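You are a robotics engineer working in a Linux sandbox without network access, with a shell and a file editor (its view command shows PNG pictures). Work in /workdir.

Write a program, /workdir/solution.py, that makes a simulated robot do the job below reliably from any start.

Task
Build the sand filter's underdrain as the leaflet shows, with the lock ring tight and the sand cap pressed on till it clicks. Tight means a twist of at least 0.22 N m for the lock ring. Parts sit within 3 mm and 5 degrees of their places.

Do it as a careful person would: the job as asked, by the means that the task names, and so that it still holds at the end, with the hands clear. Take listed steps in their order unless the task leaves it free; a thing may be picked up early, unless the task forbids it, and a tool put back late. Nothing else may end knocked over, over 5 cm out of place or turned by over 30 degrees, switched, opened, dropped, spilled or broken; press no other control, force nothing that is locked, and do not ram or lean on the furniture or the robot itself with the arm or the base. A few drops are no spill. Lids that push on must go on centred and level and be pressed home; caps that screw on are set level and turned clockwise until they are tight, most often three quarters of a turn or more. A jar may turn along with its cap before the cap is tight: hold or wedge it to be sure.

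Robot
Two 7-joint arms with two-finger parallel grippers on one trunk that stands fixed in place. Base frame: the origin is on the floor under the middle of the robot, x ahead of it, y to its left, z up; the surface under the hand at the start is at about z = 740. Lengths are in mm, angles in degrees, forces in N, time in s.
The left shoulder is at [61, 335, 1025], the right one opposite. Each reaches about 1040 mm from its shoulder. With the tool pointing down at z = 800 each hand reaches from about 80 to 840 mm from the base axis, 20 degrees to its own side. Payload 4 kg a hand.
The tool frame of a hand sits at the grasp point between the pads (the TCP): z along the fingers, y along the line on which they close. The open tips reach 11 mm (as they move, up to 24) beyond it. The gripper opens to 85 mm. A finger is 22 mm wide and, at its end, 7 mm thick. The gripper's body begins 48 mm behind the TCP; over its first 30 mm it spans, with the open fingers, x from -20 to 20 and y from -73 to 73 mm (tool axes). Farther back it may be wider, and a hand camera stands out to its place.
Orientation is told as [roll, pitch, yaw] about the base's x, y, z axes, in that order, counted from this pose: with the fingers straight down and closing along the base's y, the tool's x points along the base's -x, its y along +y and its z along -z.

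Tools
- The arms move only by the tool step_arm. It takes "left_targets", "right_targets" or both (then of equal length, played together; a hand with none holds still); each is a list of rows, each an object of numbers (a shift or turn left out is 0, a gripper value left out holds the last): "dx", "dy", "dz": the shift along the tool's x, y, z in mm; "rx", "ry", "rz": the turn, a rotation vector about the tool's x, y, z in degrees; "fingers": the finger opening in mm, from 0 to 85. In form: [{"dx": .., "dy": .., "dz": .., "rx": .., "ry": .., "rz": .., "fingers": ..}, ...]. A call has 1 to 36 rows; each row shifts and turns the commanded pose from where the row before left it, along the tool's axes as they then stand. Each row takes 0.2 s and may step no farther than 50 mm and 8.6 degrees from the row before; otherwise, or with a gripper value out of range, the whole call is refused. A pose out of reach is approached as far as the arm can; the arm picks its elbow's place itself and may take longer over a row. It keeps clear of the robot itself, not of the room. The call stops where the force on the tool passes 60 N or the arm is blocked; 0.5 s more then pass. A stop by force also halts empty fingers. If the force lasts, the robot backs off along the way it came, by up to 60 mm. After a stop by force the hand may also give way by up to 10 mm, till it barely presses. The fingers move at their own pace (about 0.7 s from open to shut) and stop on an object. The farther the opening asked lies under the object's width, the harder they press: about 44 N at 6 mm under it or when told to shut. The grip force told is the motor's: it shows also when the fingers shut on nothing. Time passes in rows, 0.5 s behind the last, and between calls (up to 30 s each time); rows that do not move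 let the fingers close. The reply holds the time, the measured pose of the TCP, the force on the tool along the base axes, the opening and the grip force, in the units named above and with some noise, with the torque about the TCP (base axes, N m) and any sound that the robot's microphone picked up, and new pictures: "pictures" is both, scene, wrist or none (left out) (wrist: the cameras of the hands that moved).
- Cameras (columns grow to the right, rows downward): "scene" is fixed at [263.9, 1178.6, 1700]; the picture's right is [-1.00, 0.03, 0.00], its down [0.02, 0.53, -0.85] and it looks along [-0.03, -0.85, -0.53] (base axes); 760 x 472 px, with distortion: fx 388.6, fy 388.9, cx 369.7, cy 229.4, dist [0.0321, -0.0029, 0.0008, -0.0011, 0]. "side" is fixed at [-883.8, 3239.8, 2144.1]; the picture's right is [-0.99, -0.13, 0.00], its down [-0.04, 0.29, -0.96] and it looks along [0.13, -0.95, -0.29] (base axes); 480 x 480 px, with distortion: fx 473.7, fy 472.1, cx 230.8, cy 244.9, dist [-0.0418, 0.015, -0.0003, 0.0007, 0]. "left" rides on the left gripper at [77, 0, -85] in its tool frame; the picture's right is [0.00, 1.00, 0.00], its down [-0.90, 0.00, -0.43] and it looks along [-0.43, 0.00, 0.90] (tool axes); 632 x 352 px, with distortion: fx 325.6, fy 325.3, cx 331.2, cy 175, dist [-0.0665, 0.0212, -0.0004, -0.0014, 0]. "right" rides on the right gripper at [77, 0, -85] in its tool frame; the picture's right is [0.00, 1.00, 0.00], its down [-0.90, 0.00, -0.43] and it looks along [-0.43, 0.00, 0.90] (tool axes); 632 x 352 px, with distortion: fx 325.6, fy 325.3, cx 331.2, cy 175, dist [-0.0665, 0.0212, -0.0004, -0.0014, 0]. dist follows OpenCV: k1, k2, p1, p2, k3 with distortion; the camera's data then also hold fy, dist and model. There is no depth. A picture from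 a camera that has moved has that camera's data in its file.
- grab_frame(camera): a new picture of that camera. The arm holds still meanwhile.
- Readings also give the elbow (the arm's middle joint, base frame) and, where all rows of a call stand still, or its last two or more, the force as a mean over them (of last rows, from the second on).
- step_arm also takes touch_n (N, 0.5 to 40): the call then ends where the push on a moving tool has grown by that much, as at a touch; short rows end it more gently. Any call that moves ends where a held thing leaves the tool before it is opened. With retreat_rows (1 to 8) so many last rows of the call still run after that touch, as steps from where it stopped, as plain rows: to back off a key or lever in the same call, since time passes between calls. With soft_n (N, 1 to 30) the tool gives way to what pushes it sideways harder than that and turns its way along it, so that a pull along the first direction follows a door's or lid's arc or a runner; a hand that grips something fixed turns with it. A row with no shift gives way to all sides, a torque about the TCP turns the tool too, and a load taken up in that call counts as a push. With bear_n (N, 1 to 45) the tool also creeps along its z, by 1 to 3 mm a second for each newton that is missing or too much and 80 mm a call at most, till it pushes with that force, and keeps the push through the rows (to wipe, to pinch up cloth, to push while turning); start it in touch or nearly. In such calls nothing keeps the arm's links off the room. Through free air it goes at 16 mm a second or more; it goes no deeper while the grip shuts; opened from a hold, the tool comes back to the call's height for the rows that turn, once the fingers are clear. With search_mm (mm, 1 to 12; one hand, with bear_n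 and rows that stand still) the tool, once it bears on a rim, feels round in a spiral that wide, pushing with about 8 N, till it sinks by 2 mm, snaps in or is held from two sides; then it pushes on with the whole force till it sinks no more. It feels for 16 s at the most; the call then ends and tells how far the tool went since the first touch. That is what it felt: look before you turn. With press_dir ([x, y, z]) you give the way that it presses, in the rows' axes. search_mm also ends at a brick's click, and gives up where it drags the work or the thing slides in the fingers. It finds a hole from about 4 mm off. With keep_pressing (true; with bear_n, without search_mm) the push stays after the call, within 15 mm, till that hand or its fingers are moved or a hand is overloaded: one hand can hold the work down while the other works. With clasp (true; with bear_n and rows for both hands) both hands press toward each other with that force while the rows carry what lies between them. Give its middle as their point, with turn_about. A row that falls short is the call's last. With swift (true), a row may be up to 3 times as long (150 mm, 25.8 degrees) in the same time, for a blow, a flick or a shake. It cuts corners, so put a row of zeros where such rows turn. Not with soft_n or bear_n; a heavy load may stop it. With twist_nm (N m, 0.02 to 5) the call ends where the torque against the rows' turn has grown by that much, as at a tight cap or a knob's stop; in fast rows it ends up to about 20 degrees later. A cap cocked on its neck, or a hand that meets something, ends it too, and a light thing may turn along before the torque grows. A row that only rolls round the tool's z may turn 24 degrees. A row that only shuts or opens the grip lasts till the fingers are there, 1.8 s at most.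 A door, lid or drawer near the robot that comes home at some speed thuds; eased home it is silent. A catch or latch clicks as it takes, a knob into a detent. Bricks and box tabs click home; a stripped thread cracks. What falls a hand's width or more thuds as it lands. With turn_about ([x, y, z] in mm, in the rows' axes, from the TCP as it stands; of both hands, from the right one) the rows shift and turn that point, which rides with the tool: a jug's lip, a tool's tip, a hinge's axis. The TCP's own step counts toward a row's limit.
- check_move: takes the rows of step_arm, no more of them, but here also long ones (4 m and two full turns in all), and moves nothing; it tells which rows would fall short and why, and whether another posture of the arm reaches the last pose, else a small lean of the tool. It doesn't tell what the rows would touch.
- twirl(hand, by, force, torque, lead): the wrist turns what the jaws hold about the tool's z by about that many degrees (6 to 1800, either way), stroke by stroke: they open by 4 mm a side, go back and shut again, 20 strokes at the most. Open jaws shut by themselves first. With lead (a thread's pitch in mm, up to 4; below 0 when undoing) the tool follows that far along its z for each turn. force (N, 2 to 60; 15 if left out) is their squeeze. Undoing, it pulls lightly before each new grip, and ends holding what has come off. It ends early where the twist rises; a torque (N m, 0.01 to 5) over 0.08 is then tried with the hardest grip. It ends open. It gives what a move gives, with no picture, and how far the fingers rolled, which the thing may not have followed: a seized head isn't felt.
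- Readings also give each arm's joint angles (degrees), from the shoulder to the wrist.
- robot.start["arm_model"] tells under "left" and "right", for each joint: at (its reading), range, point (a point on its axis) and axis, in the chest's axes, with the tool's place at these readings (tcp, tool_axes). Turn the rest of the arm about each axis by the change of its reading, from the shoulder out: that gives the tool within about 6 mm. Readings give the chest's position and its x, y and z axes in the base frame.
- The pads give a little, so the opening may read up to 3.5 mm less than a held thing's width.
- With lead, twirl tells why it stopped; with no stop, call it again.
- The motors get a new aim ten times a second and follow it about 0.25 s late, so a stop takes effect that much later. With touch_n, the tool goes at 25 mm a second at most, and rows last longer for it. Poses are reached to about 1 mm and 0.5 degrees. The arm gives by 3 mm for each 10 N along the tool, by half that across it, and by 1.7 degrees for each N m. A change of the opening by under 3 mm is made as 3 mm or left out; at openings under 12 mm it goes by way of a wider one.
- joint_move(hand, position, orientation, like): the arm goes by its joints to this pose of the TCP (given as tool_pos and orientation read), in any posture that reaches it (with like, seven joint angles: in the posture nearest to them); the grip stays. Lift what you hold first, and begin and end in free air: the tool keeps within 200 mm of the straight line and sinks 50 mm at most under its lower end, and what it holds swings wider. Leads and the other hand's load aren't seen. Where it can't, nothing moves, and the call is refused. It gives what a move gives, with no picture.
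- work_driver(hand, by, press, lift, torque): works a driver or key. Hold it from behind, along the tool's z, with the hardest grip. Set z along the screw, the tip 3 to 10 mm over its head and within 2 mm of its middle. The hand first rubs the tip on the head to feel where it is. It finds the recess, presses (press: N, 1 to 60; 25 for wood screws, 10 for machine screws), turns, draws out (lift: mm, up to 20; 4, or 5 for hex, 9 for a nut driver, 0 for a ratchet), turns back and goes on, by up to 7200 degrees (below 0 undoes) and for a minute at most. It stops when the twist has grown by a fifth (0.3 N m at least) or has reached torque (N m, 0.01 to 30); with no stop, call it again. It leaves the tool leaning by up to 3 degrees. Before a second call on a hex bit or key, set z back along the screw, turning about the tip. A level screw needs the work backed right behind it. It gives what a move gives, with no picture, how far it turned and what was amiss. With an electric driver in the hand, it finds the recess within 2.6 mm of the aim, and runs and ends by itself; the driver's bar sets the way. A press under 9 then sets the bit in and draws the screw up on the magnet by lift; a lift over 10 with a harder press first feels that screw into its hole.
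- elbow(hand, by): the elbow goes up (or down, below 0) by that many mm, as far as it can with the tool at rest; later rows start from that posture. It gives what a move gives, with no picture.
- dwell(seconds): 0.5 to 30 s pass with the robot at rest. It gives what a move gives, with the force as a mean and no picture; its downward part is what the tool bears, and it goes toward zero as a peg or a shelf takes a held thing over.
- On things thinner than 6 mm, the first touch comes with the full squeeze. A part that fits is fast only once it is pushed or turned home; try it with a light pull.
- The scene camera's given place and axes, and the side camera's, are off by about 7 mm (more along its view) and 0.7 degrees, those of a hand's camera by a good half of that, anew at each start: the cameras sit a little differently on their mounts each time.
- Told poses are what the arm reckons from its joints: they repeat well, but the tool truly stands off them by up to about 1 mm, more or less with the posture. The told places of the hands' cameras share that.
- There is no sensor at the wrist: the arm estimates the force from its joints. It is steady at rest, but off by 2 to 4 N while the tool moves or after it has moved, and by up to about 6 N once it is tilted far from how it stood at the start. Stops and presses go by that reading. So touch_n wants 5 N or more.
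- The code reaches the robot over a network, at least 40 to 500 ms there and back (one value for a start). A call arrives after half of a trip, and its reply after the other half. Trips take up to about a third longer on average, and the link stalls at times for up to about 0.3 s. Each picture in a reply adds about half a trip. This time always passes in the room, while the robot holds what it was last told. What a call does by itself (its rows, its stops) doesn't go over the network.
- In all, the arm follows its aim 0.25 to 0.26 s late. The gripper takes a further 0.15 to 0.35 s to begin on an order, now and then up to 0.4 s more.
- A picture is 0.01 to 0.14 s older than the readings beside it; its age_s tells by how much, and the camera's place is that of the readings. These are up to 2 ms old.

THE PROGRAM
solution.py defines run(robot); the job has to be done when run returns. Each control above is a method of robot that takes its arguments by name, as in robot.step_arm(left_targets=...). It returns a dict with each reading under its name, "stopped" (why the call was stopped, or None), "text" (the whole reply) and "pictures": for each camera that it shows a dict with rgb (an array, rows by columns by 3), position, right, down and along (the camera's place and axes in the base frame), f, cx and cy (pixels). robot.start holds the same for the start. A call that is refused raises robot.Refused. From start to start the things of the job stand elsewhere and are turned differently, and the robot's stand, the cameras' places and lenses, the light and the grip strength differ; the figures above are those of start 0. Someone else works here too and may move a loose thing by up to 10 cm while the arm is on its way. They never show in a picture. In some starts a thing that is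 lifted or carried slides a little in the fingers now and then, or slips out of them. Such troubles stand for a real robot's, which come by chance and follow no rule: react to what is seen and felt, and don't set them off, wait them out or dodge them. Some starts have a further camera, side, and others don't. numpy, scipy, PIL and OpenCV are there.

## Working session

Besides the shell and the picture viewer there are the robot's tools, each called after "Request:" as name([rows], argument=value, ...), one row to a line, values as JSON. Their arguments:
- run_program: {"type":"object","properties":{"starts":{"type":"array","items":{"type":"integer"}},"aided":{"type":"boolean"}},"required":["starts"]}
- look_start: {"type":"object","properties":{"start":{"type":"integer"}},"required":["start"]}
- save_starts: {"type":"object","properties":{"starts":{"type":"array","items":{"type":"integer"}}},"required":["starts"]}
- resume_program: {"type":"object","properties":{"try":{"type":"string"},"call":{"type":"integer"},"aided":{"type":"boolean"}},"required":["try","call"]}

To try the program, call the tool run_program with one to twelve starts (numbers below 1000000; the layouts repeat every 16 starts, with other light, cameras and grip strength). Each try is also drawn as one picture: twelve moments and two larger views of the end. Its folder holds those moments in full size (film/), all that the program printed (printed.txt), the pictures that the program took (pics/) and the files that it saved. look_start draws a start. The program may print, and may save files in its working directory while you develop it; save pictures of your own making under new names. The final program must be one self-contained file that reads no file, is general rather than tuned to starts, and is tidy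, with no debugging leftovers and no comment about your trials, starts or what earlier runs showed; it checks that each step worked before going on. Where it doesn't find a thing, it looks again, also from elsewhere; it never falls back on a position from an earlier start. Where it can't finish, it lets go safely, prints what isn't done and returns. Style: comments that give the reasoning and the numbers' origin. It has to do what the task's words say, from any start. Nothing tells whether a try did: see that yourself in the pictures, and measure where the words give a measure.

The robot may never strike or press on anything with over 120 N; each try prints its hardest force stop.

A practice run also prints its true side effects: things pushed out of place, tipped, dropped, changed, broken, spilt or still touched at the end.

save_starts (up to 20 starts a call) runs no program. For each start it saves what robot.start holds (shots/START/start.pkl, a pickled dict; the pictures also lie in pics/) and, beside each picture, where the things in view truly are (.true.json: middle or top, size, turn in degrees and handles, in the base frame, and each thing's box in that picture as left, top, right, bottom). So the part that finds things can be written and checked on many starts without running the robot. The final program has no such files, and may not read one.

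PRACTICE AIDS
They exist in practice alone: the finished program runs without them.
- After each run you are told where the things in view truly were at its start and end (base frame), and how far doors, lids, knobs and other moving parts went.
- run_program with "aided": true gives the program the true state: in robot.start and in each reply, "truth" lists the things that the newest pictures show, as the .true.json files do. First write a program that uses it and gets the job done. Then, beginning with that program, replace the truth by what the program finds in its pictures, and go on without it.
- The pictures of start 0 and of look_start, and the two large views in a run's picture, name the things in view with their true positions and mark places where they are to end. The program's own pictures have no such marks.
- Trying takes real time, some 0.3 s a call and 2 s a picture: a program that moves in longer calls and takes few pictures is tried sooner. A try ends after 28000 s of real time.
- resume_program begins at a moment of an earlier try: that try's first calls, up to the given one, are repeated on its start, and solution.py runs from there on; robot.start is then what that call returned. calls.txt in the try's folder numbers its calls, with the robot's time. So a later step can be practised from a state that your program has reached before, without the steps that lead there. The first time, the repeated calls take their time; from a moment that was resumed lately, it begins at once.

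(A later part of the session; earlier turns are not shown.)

```bash
cd /workdir && ls -la . src dev runs && wc -l src/*.py dev/*.py
```

```text
.:
total 92
drwxr-xr-x  8 agent agent  4096 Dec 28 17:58 .
drwxr-xr-x 22 root  root   4096 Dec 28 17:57 ..
drwxr-xr-x  2 agent agent  4096 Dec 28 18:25 dev
drwxr-xr-x  2 agent agent  4096 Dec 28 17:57 pics
drwxr-xr-x  6 agent agent  4096 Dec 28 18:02 runs
drwxr-xr-x 58 agent agent  4096 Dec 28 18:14 shots
-rw-r--r--  1 agent agent 54421 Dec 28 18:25 solution.py
drwxr-xr-x  2 agent agent  4096 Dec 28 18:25 src
drwxr-xr-x  3 agent agent  4096 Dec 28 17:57 start0

dev:
total 60
drwxr-xr-x 2 agent agent 4096 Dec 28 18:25 .
drwxr-xr-x 8 agent agent 4096 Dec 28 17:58 ..
-rw-r--r-- 1 agent agent 2816 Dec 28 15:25 base.py
-rwxr-xr-x 1 agent agent  182 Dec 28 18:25 build.sh
-rw-r--r-- 1 agent agent  192 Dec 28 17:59 cal3r.npy
-rw-r--r-- 1 agent agent 2033 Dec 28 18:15 colstat.py
-rw-r--r-- 1 agent agent 2394 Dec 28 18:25 debug.py
-rw-r--r-- 1 agent agent 1182 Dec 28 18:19 lib.py
-rw-r--r-- 1 agent agent  309 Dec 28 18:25 m_prep.py
-rw-r--r-- 1 agent agent 3999 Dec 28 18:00 meas.py
-rw-r--r-- 1 agent agent 1995 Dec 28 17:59 meas1.py
-rw-r--r-- 1 agent agent 1966 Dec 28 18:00 meas2.py
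-rw-r--r-- 1 agent agent  747 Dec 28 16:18 mont.py
-rw-r--r-- 1 agent agent 1368 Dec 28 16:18 rect.py
-rw-r--r-- 1 agent agent 1236 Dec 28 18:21 t_detect.py

runs:
total 24
drwxr-xr-x 6 agent agent 4096 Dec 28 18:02 .
drwxr-xr-x 8 agent agent 4096 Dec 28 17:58 ..
drwxr-xr-x 2 agent agent 4096 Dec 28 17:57 002_start3
drwxr-xr-x 2 agent agent 4096 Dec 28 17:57 003_start5
drwxr-xr-x 2 agent agent 4096 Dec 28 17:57 004_start3
drwxr-xr-x 4 agent agent 4096 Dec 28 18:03 005_start3

src:
total 80
drwxr-xr-x 2 agent agent  4096 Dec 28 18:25 .
drwxr-xr-x 8 agent agent  4096 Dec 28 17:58 ..
-rw-r--r-- 1 agent agent  2149 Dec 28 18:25 10_geometry.py
-rw-r--r-- 1 agent agent  4826 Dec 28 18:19 20_mesh.py
-rw-r--r-- 1 agent agent  4679 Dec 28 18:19 30_parts.py
-rw-r--r-- 1 agent agent 17020 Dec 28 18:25 40_vision.py
-rw-r--r-- 1 agent agent  8730 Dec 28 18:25 50_arm.py
-rw-r--r-- 1 agent agent  9580 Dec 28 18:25 60_world.py
-rw-r--r-- 1 agent agent  4734 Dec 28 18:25 70_job.py
   84 src/10_geometry.py
   98 src/20_mesh.py
  100 src/30_parts.py
  327 src/40_vision.py
  184 src/50_arm.py
  173 src/60_world.py
   97 src/70_job.py
   57 dev/base.py
   34 dev/colstat.py
   43 dev/debug.py
   19 dev/lib.py
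    5 dev/m_prep.py
   60 dev/meas.py
   27 dev/meas1.py
   38 dev/meas2.py
   15 dev/mont.py
   21 dev/rect.py
   20 dev/t_detect.py
 1402 total
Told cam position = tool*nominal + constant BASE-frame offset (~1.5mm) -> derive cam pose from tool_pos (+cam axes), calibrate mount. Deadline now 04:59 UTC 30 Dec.
Source is split in src/NN_*.py, concatenated by dev/build.sh into solution.py
Measured (dev/meas*.py): hub R45, wall ri40, notch floor z7, teeth top 24.3, halfwidth 7.5, chamfer 1.7x3, floor z4, spigot r16 (thread 16.4 from z~32), bore top r14.4, H64.
lateral (centre 0): knob -50..-46 r9.25; neck ..-38.3 r7; collar ..-32; tube r12.3; end 42.5..50; seated centre 84.1 from hub axis (+-0.7).
cover r17.5..44.2 rim h3, boss r25.8 h13.5; lock r17.4..27.8 h16; seal r17.5..25 h7.5; shield r13..29 rim1.5 boss r17.7 from z3.5 to 12; cap r16.5 h15.5 cone to r6.4 at 22.6; basket bottom r~19, ring r25..28.5 z22..32; pipe r10..12.5 h175 collar r16.3 z113..116
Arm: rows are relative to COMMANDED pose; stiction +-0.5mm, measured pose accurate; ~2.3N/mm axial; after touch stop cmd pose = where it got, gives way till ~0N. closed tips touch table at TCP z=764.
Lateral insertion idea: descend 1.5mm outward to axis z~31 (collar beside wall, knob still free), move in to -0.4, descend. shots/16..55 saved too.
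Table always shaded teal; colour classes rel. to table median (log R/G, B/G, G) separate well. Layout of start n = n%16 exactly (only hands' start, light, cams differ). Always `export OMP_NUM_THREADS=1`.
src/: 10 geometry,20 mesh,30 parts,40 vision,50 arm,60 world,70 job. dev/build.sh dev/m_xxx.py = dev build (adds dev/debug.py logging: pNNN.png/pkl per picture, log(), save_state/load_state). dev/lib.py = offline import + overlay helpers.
```

```bash
cd /workdir && cat src/10_geometry.py src/20_mesh.py src/30_parts.py
```

```text
from collections import namedtuple

import numpy as np
import cv2
from scipy.optimize import least_squares
from scipy.spatial import ConvexHull


# ---------------------------------------------------------------------------
# Geometry. Lengths are in mm, angles in degrees, poses are 4 x 4 matrices.
# ---------------------------------------------------------------------------

X, Y, Z = np.eye(3)
DOWN = np.diag([-1.0, 1.0, -1.0])       # tool axes at orientation [0, 0, 0]


def norm(v):
    return float(np.linalg.norm(v))


def unit(v):
    return np.asarray(v, float) / max(norm(v), 1e-12)


def wrap(angle, period=360.0):
    return (angle + period / 2) % period - period / 2


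def turn(vector):
    """Rotation matrix of a rotation vector."""
    return cv2.Rodrigues(np.radians(np.asarray(vector, float)))[0]


def turn_vector(rotation):
    return np.degrees(cv2.Rodrigues(np.ascontiguousarray(rotation))[0].ravel())


def angle_between(a, b):
    return float(np.degrees(np.arctan2(norm(np.cross(a, b)), np.dot(a, b))))


def swing(a, b):
    """The shortest rotation that takes direction a to direction b."""
    return turn(unit(np.cross(a, b)) * angle_between(a, b))


def heading(v):
    return float(np.degrees(np.arctan2(v[1], v[0])))


def level(angle):
    """The level unit vector with this heading."""
    return np.array([np.cos(np.radians(angle)), np.sin(np.radians(angle)), 0.0])


def pose(position=(0, 0, 0), rotation=np.eye(3)):
    result = np.eye(4)
    result[:3, :3], result[:3, 3] = rotation, position
    return result


def inverse(p):
    return pose(-p[:3, :3].T @ p[:3, 3], p[:3, :3].T)


def carry(p, points):
    """Points given in the frame p, told in p's parent frame."""
    return np.asarray(points, float) @ p[:3, :3].T + p[:3, 3]


def shifted(p, by):
    return pose(p[:3, 3] + by, p[:3, :3])


def from_rpy(roll, pitch, yaw):
    return turn(Z * yaw) @ turn(Y * pitch) @ turn(X * roll) @ DOWN


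def to_rpy(rotation):
    m = rotation @ DOWN
    angles = np.arctan2(m[2, 1], m[2, 2]), -np.arcsin(np.clip(m[2, 0], -1, 1)), np.arctan2(m[1, 0], m[0, 0])
    return [float(a) for a in np.degrees(angles)]


# ---------------------------------------------------------------------------
# Shapes: triangle meshes whose edges can be matched against a picture.
# ---------------------------------------------------------------------------

def lathe(profile, sides=40):
    """A solid turned about z from a closed, counter-clockwise (radius, z) outline."""
    angles = (np.arange(sides) + 0.5) * 2 * np.pi / sides
    points = np.array([[r * np.cos(a), r * np.sin(a), z] for r, z in profile for a in angles])
    faces = []
    for i in range(len(profile)):
        j = (i + 1) % len(profile)
        for k in range(sides):
            m = (k + 1) % sides
            a, b, c, d = i * sides + k, i * sides + m, j * sides + m, j * sides + k
            if profile[i][0] > 0:
                faces.append((a, b, c))
            if profile[j][0] > 0:
                faces.append((a, c, d))
    return points, np.array(faces)


def rod(radius, start, end, sides=24):
    return lathe([(0, start), (radius, start), (radius, end), (0, end)], sides)


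def hull(points):
    points = np.array(points, float)
    solid = ConvexHull(points)
    faces = solid.simplices.copy()
    a, b, c = (points[faces[:, i]] for i in range(3))
    inward = np.sum(np.cross(b - a, c - a) * solid.equations[:, :3], 1) < 0
    faces[inward] = faces[inward, ::-1]
    return points, faces


def box(xs, ys, zs):
    return hull([(x, y, z) for x in xs for y in ys for z in zs])


class Mesh:
    """A union of solids, with the two faces that meet at each edge."""

    def __init__(self, *solids):
        starts = np.cumsum([0] + [len(points) for points, _ in solids])
        self.points = np.vstack([points for points, _ in solids])
        self.faces = np.vstack([faces + start for (_, faces), start in zip(solids, starts)])
        a, b, c = (self.points[self.faces[:, i]] for i in range(3))
        self.normals = np.cross(b - a, c - a)
        self.normals /= np.linalg.norm(self.normals, axis=1, keepdims=True)
        owner = {(f[i], f[(i + 1) % 3]): n for n, f in enumerate(self.faces.tolist()) for i in range(3)}
        pairs = np.array([(i, j, n, owner[j, i]) for (i, j), n in owner.items() if i < j and (j, i) in owner])
        bend = np.sum(self.normals[pairs[:, 2]] * self.normals[pairs[:, 3]], 1)
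        real = bend < 0.9999
        self.edges, self.sides = pairs[real, :2], pairs[real, 2:]
        self.sharp = bend[real] < 0.5          # a bend over 60 degrees shows in the shading

    def cloud(self, spacing):
        """Points about spacing apart all over the surface."""
        points = []
        for a, b, c in self.points[self.faces]:
            n = int(max(norm(b - a), norm(c - a), norm(c - b)) / spacing) + 1
            u, v = np.triu_indices(n + 1)
            points.append(a + np.outer(u / n, b - a) + np.outer(1 - v / n, c - a))
        points = np.vstack(points)
        # Of the points in each cell the outermost is kept, so that the cloud is no smaller than the thing.
        points = points[np.argsort(-np.linalg.norm(points - points.mean(0), axis=1))]
        return points[np.unique(np.round(points / spacing), axis=0, return_index=True)[1]]

    def facing(self, eye):
        return np.sum(self.normals * (eye - self.points[self.faces[:, 0]]), 1) > 1e-6

    def outline(self, eye, spacing):
        """Points and directions along the edges that may show from eye, and which of them are contours."""
        front = self.facing(eye)[self.sides]
        contour = front[:, 0] != front[:, 1]
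        use = contour | (self.sharp & front[:, 0])
        a, b = self.points[self.edges[use, 0]], self.points[self.edges[use, 1]]
        length = np.linalg.norm(b - a, axis=1)
        counts = np.maximum(1, np.round(length / spacing)).astype(int)
        edge = np.repeat(np.arange(len(a)), counts)
        along = (np.arange(len(edge)) - (np.cumsum(counts) - counts)[edge] + 0.5) / counts[edge]
        return a[edge] + along[:, None] * (b - a)[edge], ((b - a) / length[:, None])[edge], contour[use][edge]

    def hides(self, eye, points, slack=1.0):
        """Which points lie more than slack behind this mesh, seen from eye."""
        corners = self.points[self.faces[self.facing(eye)]] - eye
        corners = corners[np.abs(np.linalg.det(corners)) > 1e-3]
        rays = points - eye
        if not len(corners) or not len(rays):
            return np.zeros(len(rays), bool)
        # A ray passes through a triangle if it is a positive mix of its corners,
        # and ends behind it if the mix adds up to more than 1.
        solve = np.linalg.inv(corners.transpose(0, 2, 1)).astype(np.float32)
        mix = (solve.reshape(-1, 3) @ rays.T.astype(np.float32)).reshape(len(corners), 3, -1)
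        behind = mix.sum(1) > 1 + slack / np.linalg.norm(rays, axis=1)
        return ((mix.min(1) >= 0) & behind).any(0)


# ---------------------------------------------------------------------------
# The parts. Sizes were measured in close pictures. Each has its axis along z;
# z = 0 is the face that goes on first, for a lateral its middle (knob at -50).
# ---------------------------------------------------------------------------

def hub_mesh():
    """A dish with eight notches, 15 wide and chamfered, round a threaded spigot."""
    solids = [lathe([(0, 0), (45, 0), (45, 7), (40, 7), (40, 4), (0, 4)], 48),
              lathe([(13.2, 4), (16.1, 4), (16.1, 64), (14.4, 64), (13.8, 60)], 32)]
    for notch in range(0, 360, 45):
        corners = []
        for z, half_gap in ((5, 7.5), (21.4, 7.5), (24.3, 9.2)):
            for radius, steps in ((44.9, 4), (40, 2)):
                gap = np.degrees(np.arcsin(half_gap / radius))
                corners += [radius * level(notch + a) + z * Z for a in np.linspace(gap, 45 - gap, steps)]
        solids.append(hull(corners))
    return Mesh(*solids)


def lateral_mesh():
    """Knob, neck, slotted tube and two octagons, 28 across their flats."""
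    corner = 14 / np.cos(np.pi / 8)
    return Mesh(rod(9.25, -50, -46), rod(7, -46.5, -38), rod(corner, -38.3, -32, 8),
                rod(12.3, -32.5, 43), rod(corner, 42.5, 50, 8))


def leaflet_mesh():
    """An A3 board leaning back on a stand; the origin is the middle of its lower edge."""
    board = [(x + back, y, z) for x, z in ((0, 1), (139, 263)) for y in (-210, 210) for back in (0, 3)]
    stand = [(x, y, z) for x, z in ((6, 0), (193, 0), (193, 4), (125, 225)) for y in (-205, 205)]
    return Mesh(hull(board), hull(stand))


class Kind:
    """A sort of thing. tilts: the angles of its axis from upright at which it can rest, usual one first."""

    def __init__(self, name, colour, mesh, tilts, period=0):
        self.name, self.colour, self.mesh, self.tilts = name, colour, mesh, tilts
        self.period = period                    # degrees after which it looks the same; 0 if round
        low, high = mesh.points.min(0), mesh.points.max(0)
        self.middle = (low + high) / 2
        self.length = high[2] - low[2]
        self.radius = float(np.hypot(mesh.points[:, 0], mesh.points[:, 1]).max())
        self.size = float(np.linalg.norm(mesh.points - self.middle, axis=1).max())
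        self.cloud = mesh.cloud(12 if self.size > 100 else 5)

    def resting(self, place, tilt, yaw):
        """Its pose with its middle over place, resting at place's height."""
        rotation = turn(Z * yaw) @ turn(Y * tilt)
        position = place - rotation @ self.middle
        position[2] = place[2] - (self.mesh.points @ rotation[2]).min()
        return pose(position, rotation)


def ring(*profile, sides=40):
    return Mesh(lathe(profile, sides))


WHITE, GREY, BLACK, RED, ORANGE, YELLOW, GREEN, BLUE, TEAL, HIDDEN = range(10)
HUB = Kind("filter hub", BLACK, hub_mesh(), (0, 180, 119), 45)
LATERAL = Kind("slotted lateral", WHITE, lateral_mesh(), (90, 180), 45)
COVER = Kind("hub cover", GREY, ring(
    (17.5, 0), (44.3, 0), (44.3, 3.2), (25.8, 5.5), (25.8, 13.5), (17.5, 13.5)), (0, 180))
SEAL = Kind("sealing ring", RED, ring((17.5, 0), (25, 0), (25, 7.5), (17.5, 7.5)), (0, 90))
LOCK = Kind("lock ring", BLUE, ring((17.4, 0), (27.8, 0), (27.8, 16), (17.4, 16)), (0, 90))
PIPE = Kind("standpipe", WHITE, ring(
    (10, 0), (12.5, 0), (12.5, 113), (16.3, 113), (16.3, 116), (12.5, 116), (12.5, 175), (10, 175), sides=32),
    (0, 88, 180))
BASKET = Kind("diffuser basket", BLACK, ring(
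    (13.3, 0), (19, 0), (19, 3), (27.5, 22), (28.6, 22), (28.6, 32), (25.2, 32), (25.2, 22), (16.5, 3), (13.3, 3)),
    (0, 180, 66, 90))
SHIELD = Kind("diffuser shield", GREEN, ring((13.2, 0), (29, 0), (29, 2), (17.7, 4), (17.7, 12), (13.2, 12)), (0, 180))
CAP = Kind("sand cap", ORANGE, ring(
    (13, 0), (16.5, 0), (16.5, 16), (6.4, 22.8), (0, 22.8), (0, 14), (13, 14), sides=32), (0, 90, 146, 180))
HOLDER = Kind("pipe holder", YELLOW, ring((0, 0), (36, 0), (36, 5), (20, 5), (20, 26), (14, 26), (14, 5), (0, 5)), (0,))
LEAFLET = Kind("leaflet", WHITE, leaflet_mesh(), (0,), 360)
PARTS = (HUB, LATERAL, COVER, SEAL, LOCK, PIPE, BASKET, SHIELD, CAP)      # in the leaflet's order


class Thing:
    """A thing on the table, as last seen."""

    def __init__(self, kind, at):
        self.kind, self.pose = kind, at
        self.built_in = False
        self.doubt = 0.0                        # how far it may lie from its pose

    @property
    def middle(self):
        return carry(self.pose, self.kind.middle)

    @property
    def axis(self):
        return self.pose[:3, 2]

    @property
    def cloud(self):
        return carry(self.pose, self.kind.cloud)
```

```bash
cd /workdir && cat src/40_vision.py
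```

```text
# ---------------------------------------------------------------------------
# Seeing. Only the hand cameras are used: the fixed ones may stand metres away.
# ---------------------------------------------------------------------------

# The hand camera's given place and axes (right, down, along) in the tool frame.
GIVEN_MOUNT = pose((77, 0, -85), turn(Y * -25.5) @ turn(Z * 90))


def tip_reach(opening):
    """How far the finger tips stand beyond the TCP: they swing on links 57 long (11 open, 24 shut)."""
    return np.sqrt(57.1 ** 2 - (opening / 2 - 4.9) ** 2) - 32.5


def finger_blocks(opening):
    """Corners of the convex blocks of both fingers that show in the hand's picture."""
    tip, y = tip_reach(opening), opening / 2
    blocks = [[(11, y, tip), (11, y + 7, tip), (11, y, tip - 38), (11, y + 7, tip - 38)],
              [(8, y + 7, tip - 6), (8, y + 13, tip - 6), (8, y + 7, tip - 38), (8, y + 15, tip - 38)],
              [(17, y + 1, tip - 37), (17, y + 14, tip - 37), (12, y + 34, tip - 45), (12, y + 45, -55), (20, y / 2, -55)]]
    return [np.array([(front * x, side * y, z) for x, y, z in block for front in (-1, 1)])
            for block in blocks for side in (-1, 1)]


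def colour_classes(rgb):
    """Each pixel's colour class, and the table's brightness.

    Light and colour cast differ, so colours are taken as log ratios to the teal table's.
    Each limit lies about midway between the two classes that it parts."""
    log = np.log(cv2.GaussianBlur(rgb, (0, 0), 0.9) + 6)
    red, blue, bright = log[..., 0] - log[..., 1], log[..., 2] - log[..., 1], log[..., 1]
    table = (red < -0.17) & (red > -0.55) & (np.abs(blue) < 0.14) & (bright > 4.1)
    base = (-0.36, -0.02, 4.75)
    if table.sum() > 3000:
        base = np.median(red[table]), np.median(blue[table]), np.percentile(bright[table], 60)
    red, blue, bright = red - base[0], blue - base[1], bright - base[2]
    classes = np.select(
        [(red < -0.3) & (bright > 0.15), blue > 0.25, (blue < -0.13) & (red < 0.03), (blue < -0.35) & (blue < -1.15 * red),
         (red > 0.55) & (blue < -0.4 * red), red > 0.6, (bright < -0.62) & (red > 0.12), bright < -1.05,
         (red > 0.18) & (blue > 0.022), red > 0.18],
        [HIDDEN, BLUE, GREEN, YELLOW, ORANGE, RED, BLACK, BLACK, GREY, WHITE], TEAL)      # the first is pool water
    return classes.astype(np.uint8), float(np.exp(base[2]))


class Picture:
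    """A hand camera's picture with the pose of the tool that carried it."""

    def __init__(self, data, tool, opening, mount):
        self.data, self.tool = data, tool
        self.lens = np.array([[data["f"], 0, data["cx"]], [0, data.get("fy", data["f"]), data["cy"]], [0, 0, 1]])
        self.dist = np.array(data.get("dist", np.zeros(5)), float)
        rgb = np.asarray(data["rgb"], np.float32)
        self.classes, brightness = colour_classes(rgb)
        self.rgb = cv2.GaussianBlur(rgb, (0, 0), 0.6) * (120 / brightness)
        self.height, self.width = self.classes.shape
        self.mount_at(mount)
        fingers = np.zeros_like(self.classes)
        for block in finger_blocks(opening):
            cv2.fillConvexPoly(fingers, cv2.convexHull(self.project(carry(tool, block)).astype(np.int32)), 1)
        # 4 mm of mounting error shifts the fingers by 11 px until the mount has been measured.
        margin = 27 if mount is GIVEN_MOUNT else 7
        self.classes[cv2.dilate(fingers, np.ones((margin, margin))) > 0] = HIDDEN

    def mount_at(self, mount):
        self.camera = self.tool @ mount
        self.eye = self.camera[:3, 3]

    def project(self, points):
        local = (points - self.eye) @ self.camera[:3, :3]
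        # The lens formula holds inside the picture only, so what lies far outside is pinned there.
        x, y = np.clip(local[..., :2] / np.maximum(local[..., 2:], 1.0), -2, 2).T
        k1, k2, p1, p2, k3 = self.dist
        rr = x * x + y * y
        gain = 1 + rr * (k1 + rr * (k2 + rr * k3))
        bent = np.array([x * gain + 2 * p1 * x * y + p2 * (rr + 2 * x * x),
                         y * gain + p1 * (rr + 2 * y * y) + 2 * p2 * x * y]).T
        return bent * np.diag(self.lens)[:2] + self.lens[:2, 2]

    def on_plane(self, pixels, point, normal=Z):
        """Where the rays through these pixels meet a plane."""
        flat = cv2.undistortPoints(np.array(pixels, float).reshape(-1, 1, 2), self.lens, self.dist)[:, 0]
        rays = np.column_stack([flat, np.ones(len(flat))]) @ self.camera[:3, :3].T
        return self.eye + rays * (np.dot(point - self.eye, normal) / (rays @ normal))[:, None]

    def class_at(self, pixels):
        u, v = np.round(pixels).astype(int).T
        inside = (u >= 2) & (v >= 2) & (u < self.width - 2) & (v < self.height - 2)
        return np.where(inside, self.classes[v * inside, u * inside], HIDDEN)

    def scale(self, point):
        """Pixels per mm at this point."""
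        return self.lens[0, 0] / max(np.dot(point - self.eye, self.camera[:3, 2]), 30.0)

    def stencil(self, kind, at):
        """The thing's silhouette as a small mask, and that mask's upper left corner."""
        pixels = self.project(carry(at, kind.mesh.points))
        corner = np.floor(pixels.min(0)).astype(int)
        mask = np.zeros((np.ceil(pixels.max(0)).astype(int) - corner + 1)[::-1], np.uint8)
        faces = kind.mesh.faces[kind.mesh.facing(carry(inverse(at), self.eye))]
        for face in ((pixels - corner) * 16).astype(np.int32)[faces]:
            cv2.fillConvexPoly(mask, face, 1, shift=4)
        return mask, corner

    def silhouette(self, kind, at):
        mask, corner = self.stencil(kind, at)
        return cut(mask, -corner, (self.height, self.width)) > 0

    def may_show(self, thing):
        return bool((self.class_at(self.project(thing.cloud[::5])) != HIDDEN).any())

    def edges(self, kind, at, reach, others=()):
        """Look for the thing's edges within reach pixels of where the pose puts them.

        For each edge point in view: the point, the pixels that it crosses its edge by per mm of
        shift, how far off the picture's edge lies, that edge's weight, and whether it is a contour."""
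        eye = carry(inverse(at), self.eye)
        spacing = max(1.5, 3 / self.scale(carry(at, kind.middle)))
        points, along, contour = kind.mesh.outline(eye, spacing)
        use = ~kind.mesh.hides(eye, points)
        total = max(np.sum(contour & use), 1)
        points, along = carry(at, points), along @ at[:3, :3].T
        pixels = self.project(points)
        across = (self.project(points + 0.05 * along) - pixels) @ [[0, 1], [-1, 0]]
        across /= np.maximum(np.linalg.norm(across, axis=1, keepdims=True), 1e-9)
        use &= self.class_at(pixels) != HIDDEN
        for other in others:
            near = use & (distance_to_line(other.middle, self.eye, points) < other.kind.size)
            if near.any():
                back = inverse(other.pose)
                use[near] = ~other.kind.mesh.hides(carry(back, self.eye), carry(back, points[near]), 1.5)
        points, pixels, across, contour = points[use], pixels[use], across[use], contour[use]
        if not use.any():
            return Edges(points, points, *np.zeros((2, 0)), contour, 0.0)
        steps = np.arange(-reach - 1, reach + 1.1, 0.5)
        colours = 0
        for aside in (-1, 0, 1):                # three lines side by side, against the grain
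            line = (pixels + aside * across @ [[0, 1], [-1, 0]])[:, None] + steps[:, None] * across[:, None]
            colours += cv2.remap(self.rgb, line.astype(np.float32), None, cv2.INTER_LINEAR,
                                 borderMode=cv2.BORDER_REPLICATE) / 3
        slope = np.linalg.norm(colours[:, 2:] - colours[:, :-2], axis=2)
        before, here, after, steps = slope[:, :-2], slope[:, 1:-1], slope[:, 2:], steps[2:-2]
        merit = np.minimum(here, 18) * np.exp(-(steps / reach) ** 2) * ((here > before) & (here >= after))
        best = np.arange(len(merit)), merit.argmax(1)
        bend = np.minimum(before[best] - 2 * here[best] + after[best], -1e-6)
        offset = steps[best[1]] + np.clip(0.25 * (before[best] - after[best]) / bend, -0.25, 0.25)
        # Grain alone makes slopes of up to 3 grey levels a pixel; a clear edge makes 10 or more.
        weight = np.clip((here[best] - 3) / 7, 0, 1) * (merit[best] > 0)
        gain = np.column_stack([np.sum((self.project(points + 0.05 * e) - pixels) * across, 1) / 0.05 for e in (X, Y, Z)])
        return Edges(points, gain, offset, weight, contour, contour.sum() / total)


Edges = namedtuple("Edges", "points gain offset weight contour share")
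# support: the part of the contour in view that lies on an edge; share: the part that is in view.
Fit = namedtuple("Fit", "pose support share")


def cut(image, corner, shape, fill=0):
    """A window of an image that may reach over its border."""
    shift = np.array([[1, 0, -corner[0]], [0, 1, -corner[1]]], float)
    return cv2.warpAffine(image, shift, (int(shape[1]), int(shape[0])), flags=cv2.INTER_NEAREST, borderValue=fill)


def distance_to_line(point, start, ends):
    rays = ends - start
    along = np.clip(rays @ (point - start) / np.sum(rays * rays, 1), 0, 1)
    return np.linalg.norm(start + along[:, None] * rays - point, axis=1)


def motion_gain(edges, frame):
    """Pixels of edge shift for each mm along and each degree about the axes of a frame."""
    gain, arm = edges.gain @ frame[:3, :3], carry(inverse(frame), edges.points)
    return np.hstack([gain, np.radians(np.cross(arm, gain))])


def moved(p, frame, motion):
    return frame @ pose(motion[:3], turn(motion[3:])) @ inverse(frame) @ p


def robust(edges, reach):
    """Weights that let stray edges count little."""
    return edges.weight * np.where(edges.contour, 1.0, 0.5) / (1 + (edges.offset / (0.3 * reach)) ** 2)


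# How far a fit may move a thing, as shifts and turns; 0 holds it.
ON_TABLE = (20, 20, 0, 0, 0, 20)
FREE = (10, 10, 10, 10, 10, 10)


def refine(pictures, kind, at, freedom=ON_TABLE, axes=np.eye(3), others=(), reaches=(4, 3, 2, 1.5, 1.5)):
    """Move a thing until its edges lie on the pictures' edges."""
    freedom, total = np.array(freedom, float), np.zeros(6)
    for reach in reaches:
        frame = pose(carry(at, kind.middle), axes)
        found = [picture.edges(kind, at, reach, others) for picture in pictures]
        gain = np.vstack([motion_gain(e, frame) for e in found]) * freedom
        offset = np.concatenate([e.offset for e in found])
        # Neighbouring edge points err together, so each counts as a fifth of a measurement.
        weight = np.concatenate([robust(e, reach) for e in found]) * 0.2
        step = np.linalg.solve(gain.T @ (gain * weight[:, None]) + np.eye(6), gain.T @ (weight * offset) - total)
        total += step
        at = moved(at, frame, step * freedom)
    return judge(pictures, kind, at, others)


def judge(pictures, kind, at, others=()):
    """How well the pictures bear out this pose. An edge counts within 1 px or 0.5 mm."""
    hits, count, share = 0.0, 0, 0.0
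    for picture in pictures:
        slack = max(1.0, 0.5 * picture.scale(carry(at, kind.middle)))
        e = picture.edges(kind, at, slack + 1, others)
        hits += np.sum(np.minimum(2 * e.weight, 1) * e.contour * (np.abs(e.offset) < slack))
        count += e.contour.sum()
        share = max(share, e.share)
    return Fit(at, hits / max(count, 1), share)


def evidence(picture, kind, taken=None):
    """What each pixel says for a thing covering it: its colour is for it, bare table against it."""
    votes = np.full(10, -0.3, np.float32)
    votes[TEAL], votes[HIDDEN] = -1, 0
    if kind.colour in (WHITE, GREY):
        votes[[WHITE, GREY, BLACK]] = 0.3, 0.3, 0       # these two hues lie close, and slots look black
    votes[kind.colour] = 1
    votes = votes[picture.classes]
    if kind is BASKET:                                  # the table shows between its slats
        votes = cv2.morphologyEx(votes, cv2.MORPH_CLOSE, np.ones((11, 11)))
    if taken is not None:
        votes[taken] = np.minimum(votes[taken], -0.1).clip(-0.3)
    return votes


def slide(picture, kind, at, votes, window, normal=Z):
    """Shift a pose by up to window mm, square to normal, to where its silhouette gets the most votes."""
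    middle = carry(at, kind.middle)
    mask, corner = picture.stencil(kind, at)
    pad = int(min(window * picture.scale(middle), 150)) + 1
    sums = cv2.matchTemplate(cut(votes, corner - pad, np.add(mask.shape, 2 * pad)), mask.astype(np.float32), cv2.TM_CCORR)
    v, u = np.indices(sums.shape) - pad
    best = np.argmax(sums - 0.02 * np.hypot(u, v))      # ties go to the smaller shift
    pixel = picture.project(middle[None]) + [u.flat[best], v.flat[best]]
    return sums.flat[best], shifted(at, picture.on_plane(pixel, middle, normal)[0] - middle)


def coverage(picture, kind, at, votes):
    """The votes under a silhouette: their sum, and their mean over what is in view."""
    under = picture.silhouette(kind, at) & (picture.classes != HIDDEN)
    total = float(votes[under].sum())
    return total, total / max(under.sum(), 1)


def explain(picture, kinds, blob, taken, table, others=()):
    """The kind and resting pose that best account for a patch of colour: (merit, kind, fit) or None."""
    v, u = np.nonzero(blob)
    inner = np.argmin((u - u.mean()) ** 2 + (v - v.mean()) ** 2)
    pixel = (u.mean(), v.mean()) if len(kinds) == 1 else (u[inner], v[inner])
    trials = []
    for kind in kinds:
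        votes = evidence(picture, kind, taken)
        for tilt in kind.tilts:
            lift = carry(kind.resting(np.zeros(3), tilt, 0), kind.middle)[2]
            place = picture.on_plane(pixel, Z * (table + lift))[0] - Z * lift
            if np.dot(place - picture.eye, picture.camera[:3, 2]) < 60 + lift:
                continue
            if tilt % 180:
                yaws = range(0, 360, 12 if kind.size > 45 else 30)
            else:
                yaws = range(0, max(kind.period, 1), 9)
            tried = [slide(picture, kind, kind.resting(place, tilt, yaw), votes, kind.size) for yaw in yaws]
            tried.sort(key=lambda t: -t[0])
            # The silhouette's shape changes with its place, so the best ones are slid once more.
            trials += [(*slide(picture, kind, at, votes, 8), kind, tilt, votes) for _, at in tried[:3]]
    trials.sort(key=lambda t: -t[0])
    best = None
    for total, at, kind, tilt, votes in trials[:7]:
        if total < max(0.6 * trials[0][0], 30):
            break
        fit = refine([picture], kind, at, others=others)
        total, mean = coverage(picture, kind, fit.pose, votes)
        merit = total * fit.support * (1.0 if tilt == kind.tilts[0] else 0.85)
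        if mean > 0.35 and fit.support > 0.55 and fit.share > 0.3 and (best is None or merit > best[0]):
            best = merit, kind, fit
    return best


def blobs(picture, colours, taken, table):
    """Unexplained patches of these colours, largest first. Plank joints and fringes are too thin to count."""
    mask = (np.isin(picture.classes, colours) & ~taken).astype(np.uint8)
    count, labels, stats, centres = cv2.connectedComponentsWithStats(cv2.morphologyEx(mask, cv2.MORPH_OPEN, np.ones((3, 3))))
    for i in np.argsort(-stats[1:, cv2.CC_STAT_AREA]) + 1:
        place = picture.on_plane(centres[i], Z * table)[0]
        if stats[i, cv2.CC_STAT_AREA] > max(40, 150 * picture.scale(place) ** 2):      # 150 mm2: a quarter of the cap
            yield labels == i


def grow(mask, pixels):
    return cv2.dilate(mask.astype(np.uint8), np.ones((2 * pixels + 1, 2 * pixels + 1))) > 0


def detect(picture, kinds, taken, table, others=()):
    """Things of these kinds that rest on the table outside the taken pixels: a list of (kind, fit)."""
    found, taken, others = [], taken.copy(), list(others)
    for colours in ((RED,), (ORANGE,), (YELLOW,), (GREEN,), (BLUE,), (BLACK,), (WHITE, GREY)):
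        matching = [kind for kind in kinds if kind.colour in colours]
        failed = np.zeros_like(taken)
        for _ in range(14 if matching else 0):
            blob = next(blobs(picture, colours, taken | failed, table), None)
            if blob is None:
                break
            best = explain(picture, matching, blob, taken, table, others)
            outline = None if best is None else grow(picture.silhouette(best[1], best[2].pose), 2)
            if best is None or not (outline & blob).any():
                failed |= blob
            if best is not None:
                found.append(best[1:])
                others.append(Thing(best[1], best[2].pose))
                taken |= outline
    return found


def off_table(picture):
    """Pixels beyond the table top, which is convex: floor and pool are no parts."""
    teal = cv2.morphologyEx((picture.classes == TEAL).astype(np.uint8), cv2.MORPH_OPEN, np.ones((7, 7)))
    top = np.zeros_like(teal)
    if teal.any():
        cv2.fillConvexPoly(top, cv2.convexHull(cv2.findNonZero(teal)), 1)
    return top == 0
```

```bash
cd /workdir && cat src/50_arm.py
```

```text
# ---------------------------------------------------------------------------
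# The arms.
# ---------------------------------------------------------------------------

# From the arm model: upper arm 421 and forearm 314 long, the wrist 310 behind the TCP.
UPPER_ARM, FOREARM, HAND = 421.0, 314.0, 310.0
# Shoulder-to-wrist distances that keep the elbow about 5 degrees off its stop and 25 off straight.
NEAREST, FARTHEST = 262.0, 718.0


class Setback(Exception):
    """A step didn't work; it may work when tried again."""


def hand_boxes(opening):
    """Boxes (low and high corner, tool frame) round pads, links, body, wrist, camera, plug and wrist housing."""
    tip, y = tip_reach(opening), opening / 2
    links = min(y + 40, 74)
    return np.array([
        [(-11, y, tip - 38), (11, y + 13, tip)], [(-11, -y - 13, tip - 38), (11, -y, tip)],
        [(-20, -links, -95), (20, links, tip - 38)], [(-40, -40, -150), (40, 40, -80)],
        [(-48, -48, -HAND - 50), (48, 48, -150)], [(35, -17, -115), (97, 17, -78)],
        [(-60, -22, -120), (-35, 22, -80)], [(35, -48, -172), (84, 48, -128)]], float)


def box_corners(boxes):
    return np.array([(b[i, 0], b[j, 1], b[k, 2]) for b in boxes for i in (0, 1) for j in (0, 1) for k in (0, 1)])


def gap_to_boxes(boxes, points):
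    if not len(points):
        return np.inf
    outside = np.maximum(np.maximum(boxes[:, None, 0] - points, points - boxes[:, None, 1]), 0)
    return float(np.sqrt(np.min(np.sum(outside * outside, 2))))


def tool_axes(yaw, pitch=0.0, roll=0.0):
    """Tool pointing down, leaning about its closing line (pitch) and its x (roll)."""
    return turn(Z * yaw) @ turn(Y * pitch) @ turn(X * roll) @ DOWN


def lean_and_yaw(rotation):
    """An orientation as a yaw and the turn vector that then leans the tool from straight down."""
    lean = swing(-Z, rotation[:, 2])
    return turn_vector(lean), heading(-(lean.T @ rotation)[:, 0])


def backed(p, distance):
    return shifted(p, -distance * p[:3, 2])


def straight(start, end, step=45.0):
    """Poses along a straight line, within a row's limits."""
    vector = turn_vector(end[:3, :3] @ start[:3, :3].T)
    shift = end[:3, 3] - start[:3, 3]
    n = int(max(norm(shift) / step, norm(vector) / 8.4)) + 1
    return [pose(start[:3, 3] + shift * t, turn(vector * t) @ start[:3, :3]) for t in np.arange(1, n + 1) / n]


class Arm:
    """One arm with its gripper and camera."""

    def __init__(self, robot, side):
        self.robot, self.side = robot, side
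        self.sign = 1 if side == "left" else -1
        self.shoulder = np.add(robot.start["chest position"], robot.start["arm_model"][side]["point"][1])
        self.mount = GIVEN_MOUNT
        self.held, self.grip = None, None       # the thing in the fingers, and its pose in the tool frame
        self.read(robot.start)
        self.aim = self.tool                    # rows count from the commanded pose, not the measured one

    def read(self, reply):
        self.reply = reply
        self.tool = pose(reply[self.side + "_tool_pos"], from_rpy(*reply[self.side + "_orientation"]))
        self.opening = reply[self.side + "_opening"]
        self.force = np.array(reply[self.side + "_force"])
        self.joints = reply[self.side + "_joint angles"]
        self.elbow = np.array(reply[self.side + "_elbow"])
        if self.held is not None:
            self.held.pose = self.tool @ self.grip

    def call(self, control, **arguments):
        """A control that moves this arm in its own way."""
        self.read(getattr(self.robot, control)(hand=self.side, **arguments))
        self.aim = self.tool
        return self.reply

    def follow(self, poses, fingers=None, **options):
        """Move through the poses, one a row. Returns why the arm stopped early, or None."""
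        for first in range(0, len(poses), 36):
            chunk, rows = [self.aim] + poses[first:first + 36], []
            for before, after in zip(chunk, chunk[1:]):
                step = inverse(before) @ after
                rows.append(dict(zip(("dx", "dy", "dz", "rx", "ry", "rz"),
                                     map(float, (*step[:3, 3], *turn_vector(step[:3, :3]))))))
                if fingers is not None:
                    rows[-1]["fingers"] = float(np.clip(fingers, 0, 85))
            self.read(self.robot.step_arm(**{self.side + "_targets": rows}, **options))
            self.aim = chunk[-1]
            if self.reply["stopped"] or "bear_n" in options or not self.is_at(self.aim, 5, 3):
                self.aim = self.tool
            if self.reply["stopped"]:
                return self.reply["stopped"]
        return None

    def is_at(self, p, distance, angle):
        off = inverse(p) @ self.tool
        return norm(off[:3, 3]) < distance and norm(turn_vector(off[:3, :3])) < angle

    def go(self, target, step=45.0, **options):
        return self.follow(straight(self.aim, target, step), **options)

    def set_fingers(self, opening):
        """A row that only works the grip lasts till the fingers are there."""
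        return self.follow([self.aim], fingers=opening)

    def look(self):
        data = self.robot.grab_frame(camera=self.side)["pictures"][self.side]
        return Picture(data, self.tool, self.opening, self.mount)

    def rest(self):
        """One still row, so that the arm has settled for a picture."""
        self.follow([self.aim])

    def wrist(self, p):
        return p[:3, 3] - HAND * p[:3, 2] - self.shoulder

    def forearm(self, p):
        """The forearm's direction at this pose, with the elbow up."""
        wrist = self.wrist(p)
        span, ahead = np.clip(norm(wrist), 120, UPPER_ARM + FOREARM - 1), unit(wrist)
        along = (UPPER_ARM ** 2 - FOREARM ** 2 + span ** 2) / (2 * span)
        elbow = along * ahead + np.sqrt(UPPER_ARM ** 2 - along ** 2) * unit(Z - ahead * ahead[2])
        return unit(wrist - elbow)

    def reaches(self, p, spare=0.0):
        """Within reach, with the wrist bent neither to its stop (117 degrees) nor straight."""
        return (NEAREST + spare <= norm(self.wrist(p)) <= FARTHEST - spare
                and 14 < angle_between(self.forearm(p), p[:3, 2]) < 108)

    def twist(self, p):
        """The last joint's angle at this pose, counted about the tool's z. It ends at 175 either way."""
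        bend_axis = np.cross(self.forearm(p), p[:3, 2])
        return heading(-(bend_axis @ p[:3, :3])[[1, 0]])

    def within_reach(self, p):
        """The pose, shifted level toward or away from the shoulder as far as reach demands."""
        wrist = self.wrist(p)
        out = norm(wrist[:2])
        low, high = (np.sqrt(max(limit ** 2 - wrist[2] ** 2, 0)) for limit in (NEAREST + 5, FARTHEST - 5))
        return shifted(p, (np.clip(out, low, high) - out) * level(heading(wrist)))

    def sweep(self, start, end, other_way=False):
        """Poses from start (where the arm is now) to end, turning the way that the last joint has room for."""
        (lean_a, yaw_a), (lean_b, yaw_b) = lean_and_yaw(start[:3, :3]), lean_and_yaw(end[:3, :3])
        now, then = self.sign * self.joints[6], self.twist(end)
        if abs(then) > 168 and now * then < 0:          # the elbow can lend the last few degrees
            then -= 360 * np.sign(then)
        unwind = now - then + wrap(heading(self.wrist(end)) - heading(self.wrist(start)))
        spin = unwind + wrap(yaw_b - yaw_a - unwind)
        if other_way:
            spin -= 360 * np.sign(spin)
        shift = end[:3, 3] - start[:3, 3]
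        n = int(max(norm(shift) / 40, (abs(spin) + norm(lean_b - lean_a)) / 8.2)) + 1
        poses = [pose(start[:3, 3] + t * shift, turn(lean_a + t * (lean_b - lean_a)) @ tool_axes(yaw_a + t * spin))
                 for t in np.arange(1, n + 1) / n]
        between = [start] + [self.within_reach(p) for p in poses[:-1]] + [end]
        return [q for a, b in zip(between, between[1:]) for q in straight(a, b, 49)]

    def route(self, target, height, other_way=False):
        """Up to a height, across, and down to the target."""
        above = [self.within_reach(shifted(p, Z * (height - p[2, 3]))) if p[2, 3] < height - 1 else p
                 for p in (self.aim, target)]
        up = straight(self.aim, above[0]) if above[0] is not self.aim else []
        down = straight(above[1], target) if above[1] is not target else []
        return up + self.sweep(*above, other_way) + down

    def raise_elbow(self):
        """The arm keeps whatever posture it drifts into, so the elbow is put back up now and then."""
        best = (self.wrist(self.tool) - FOREARM * self.forearm(self.tool) + self.shoulder)[2]
        if self.elbow[2] < best - 45:
            self.call("elbow", by=float(best - self.elbow[2]))
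```

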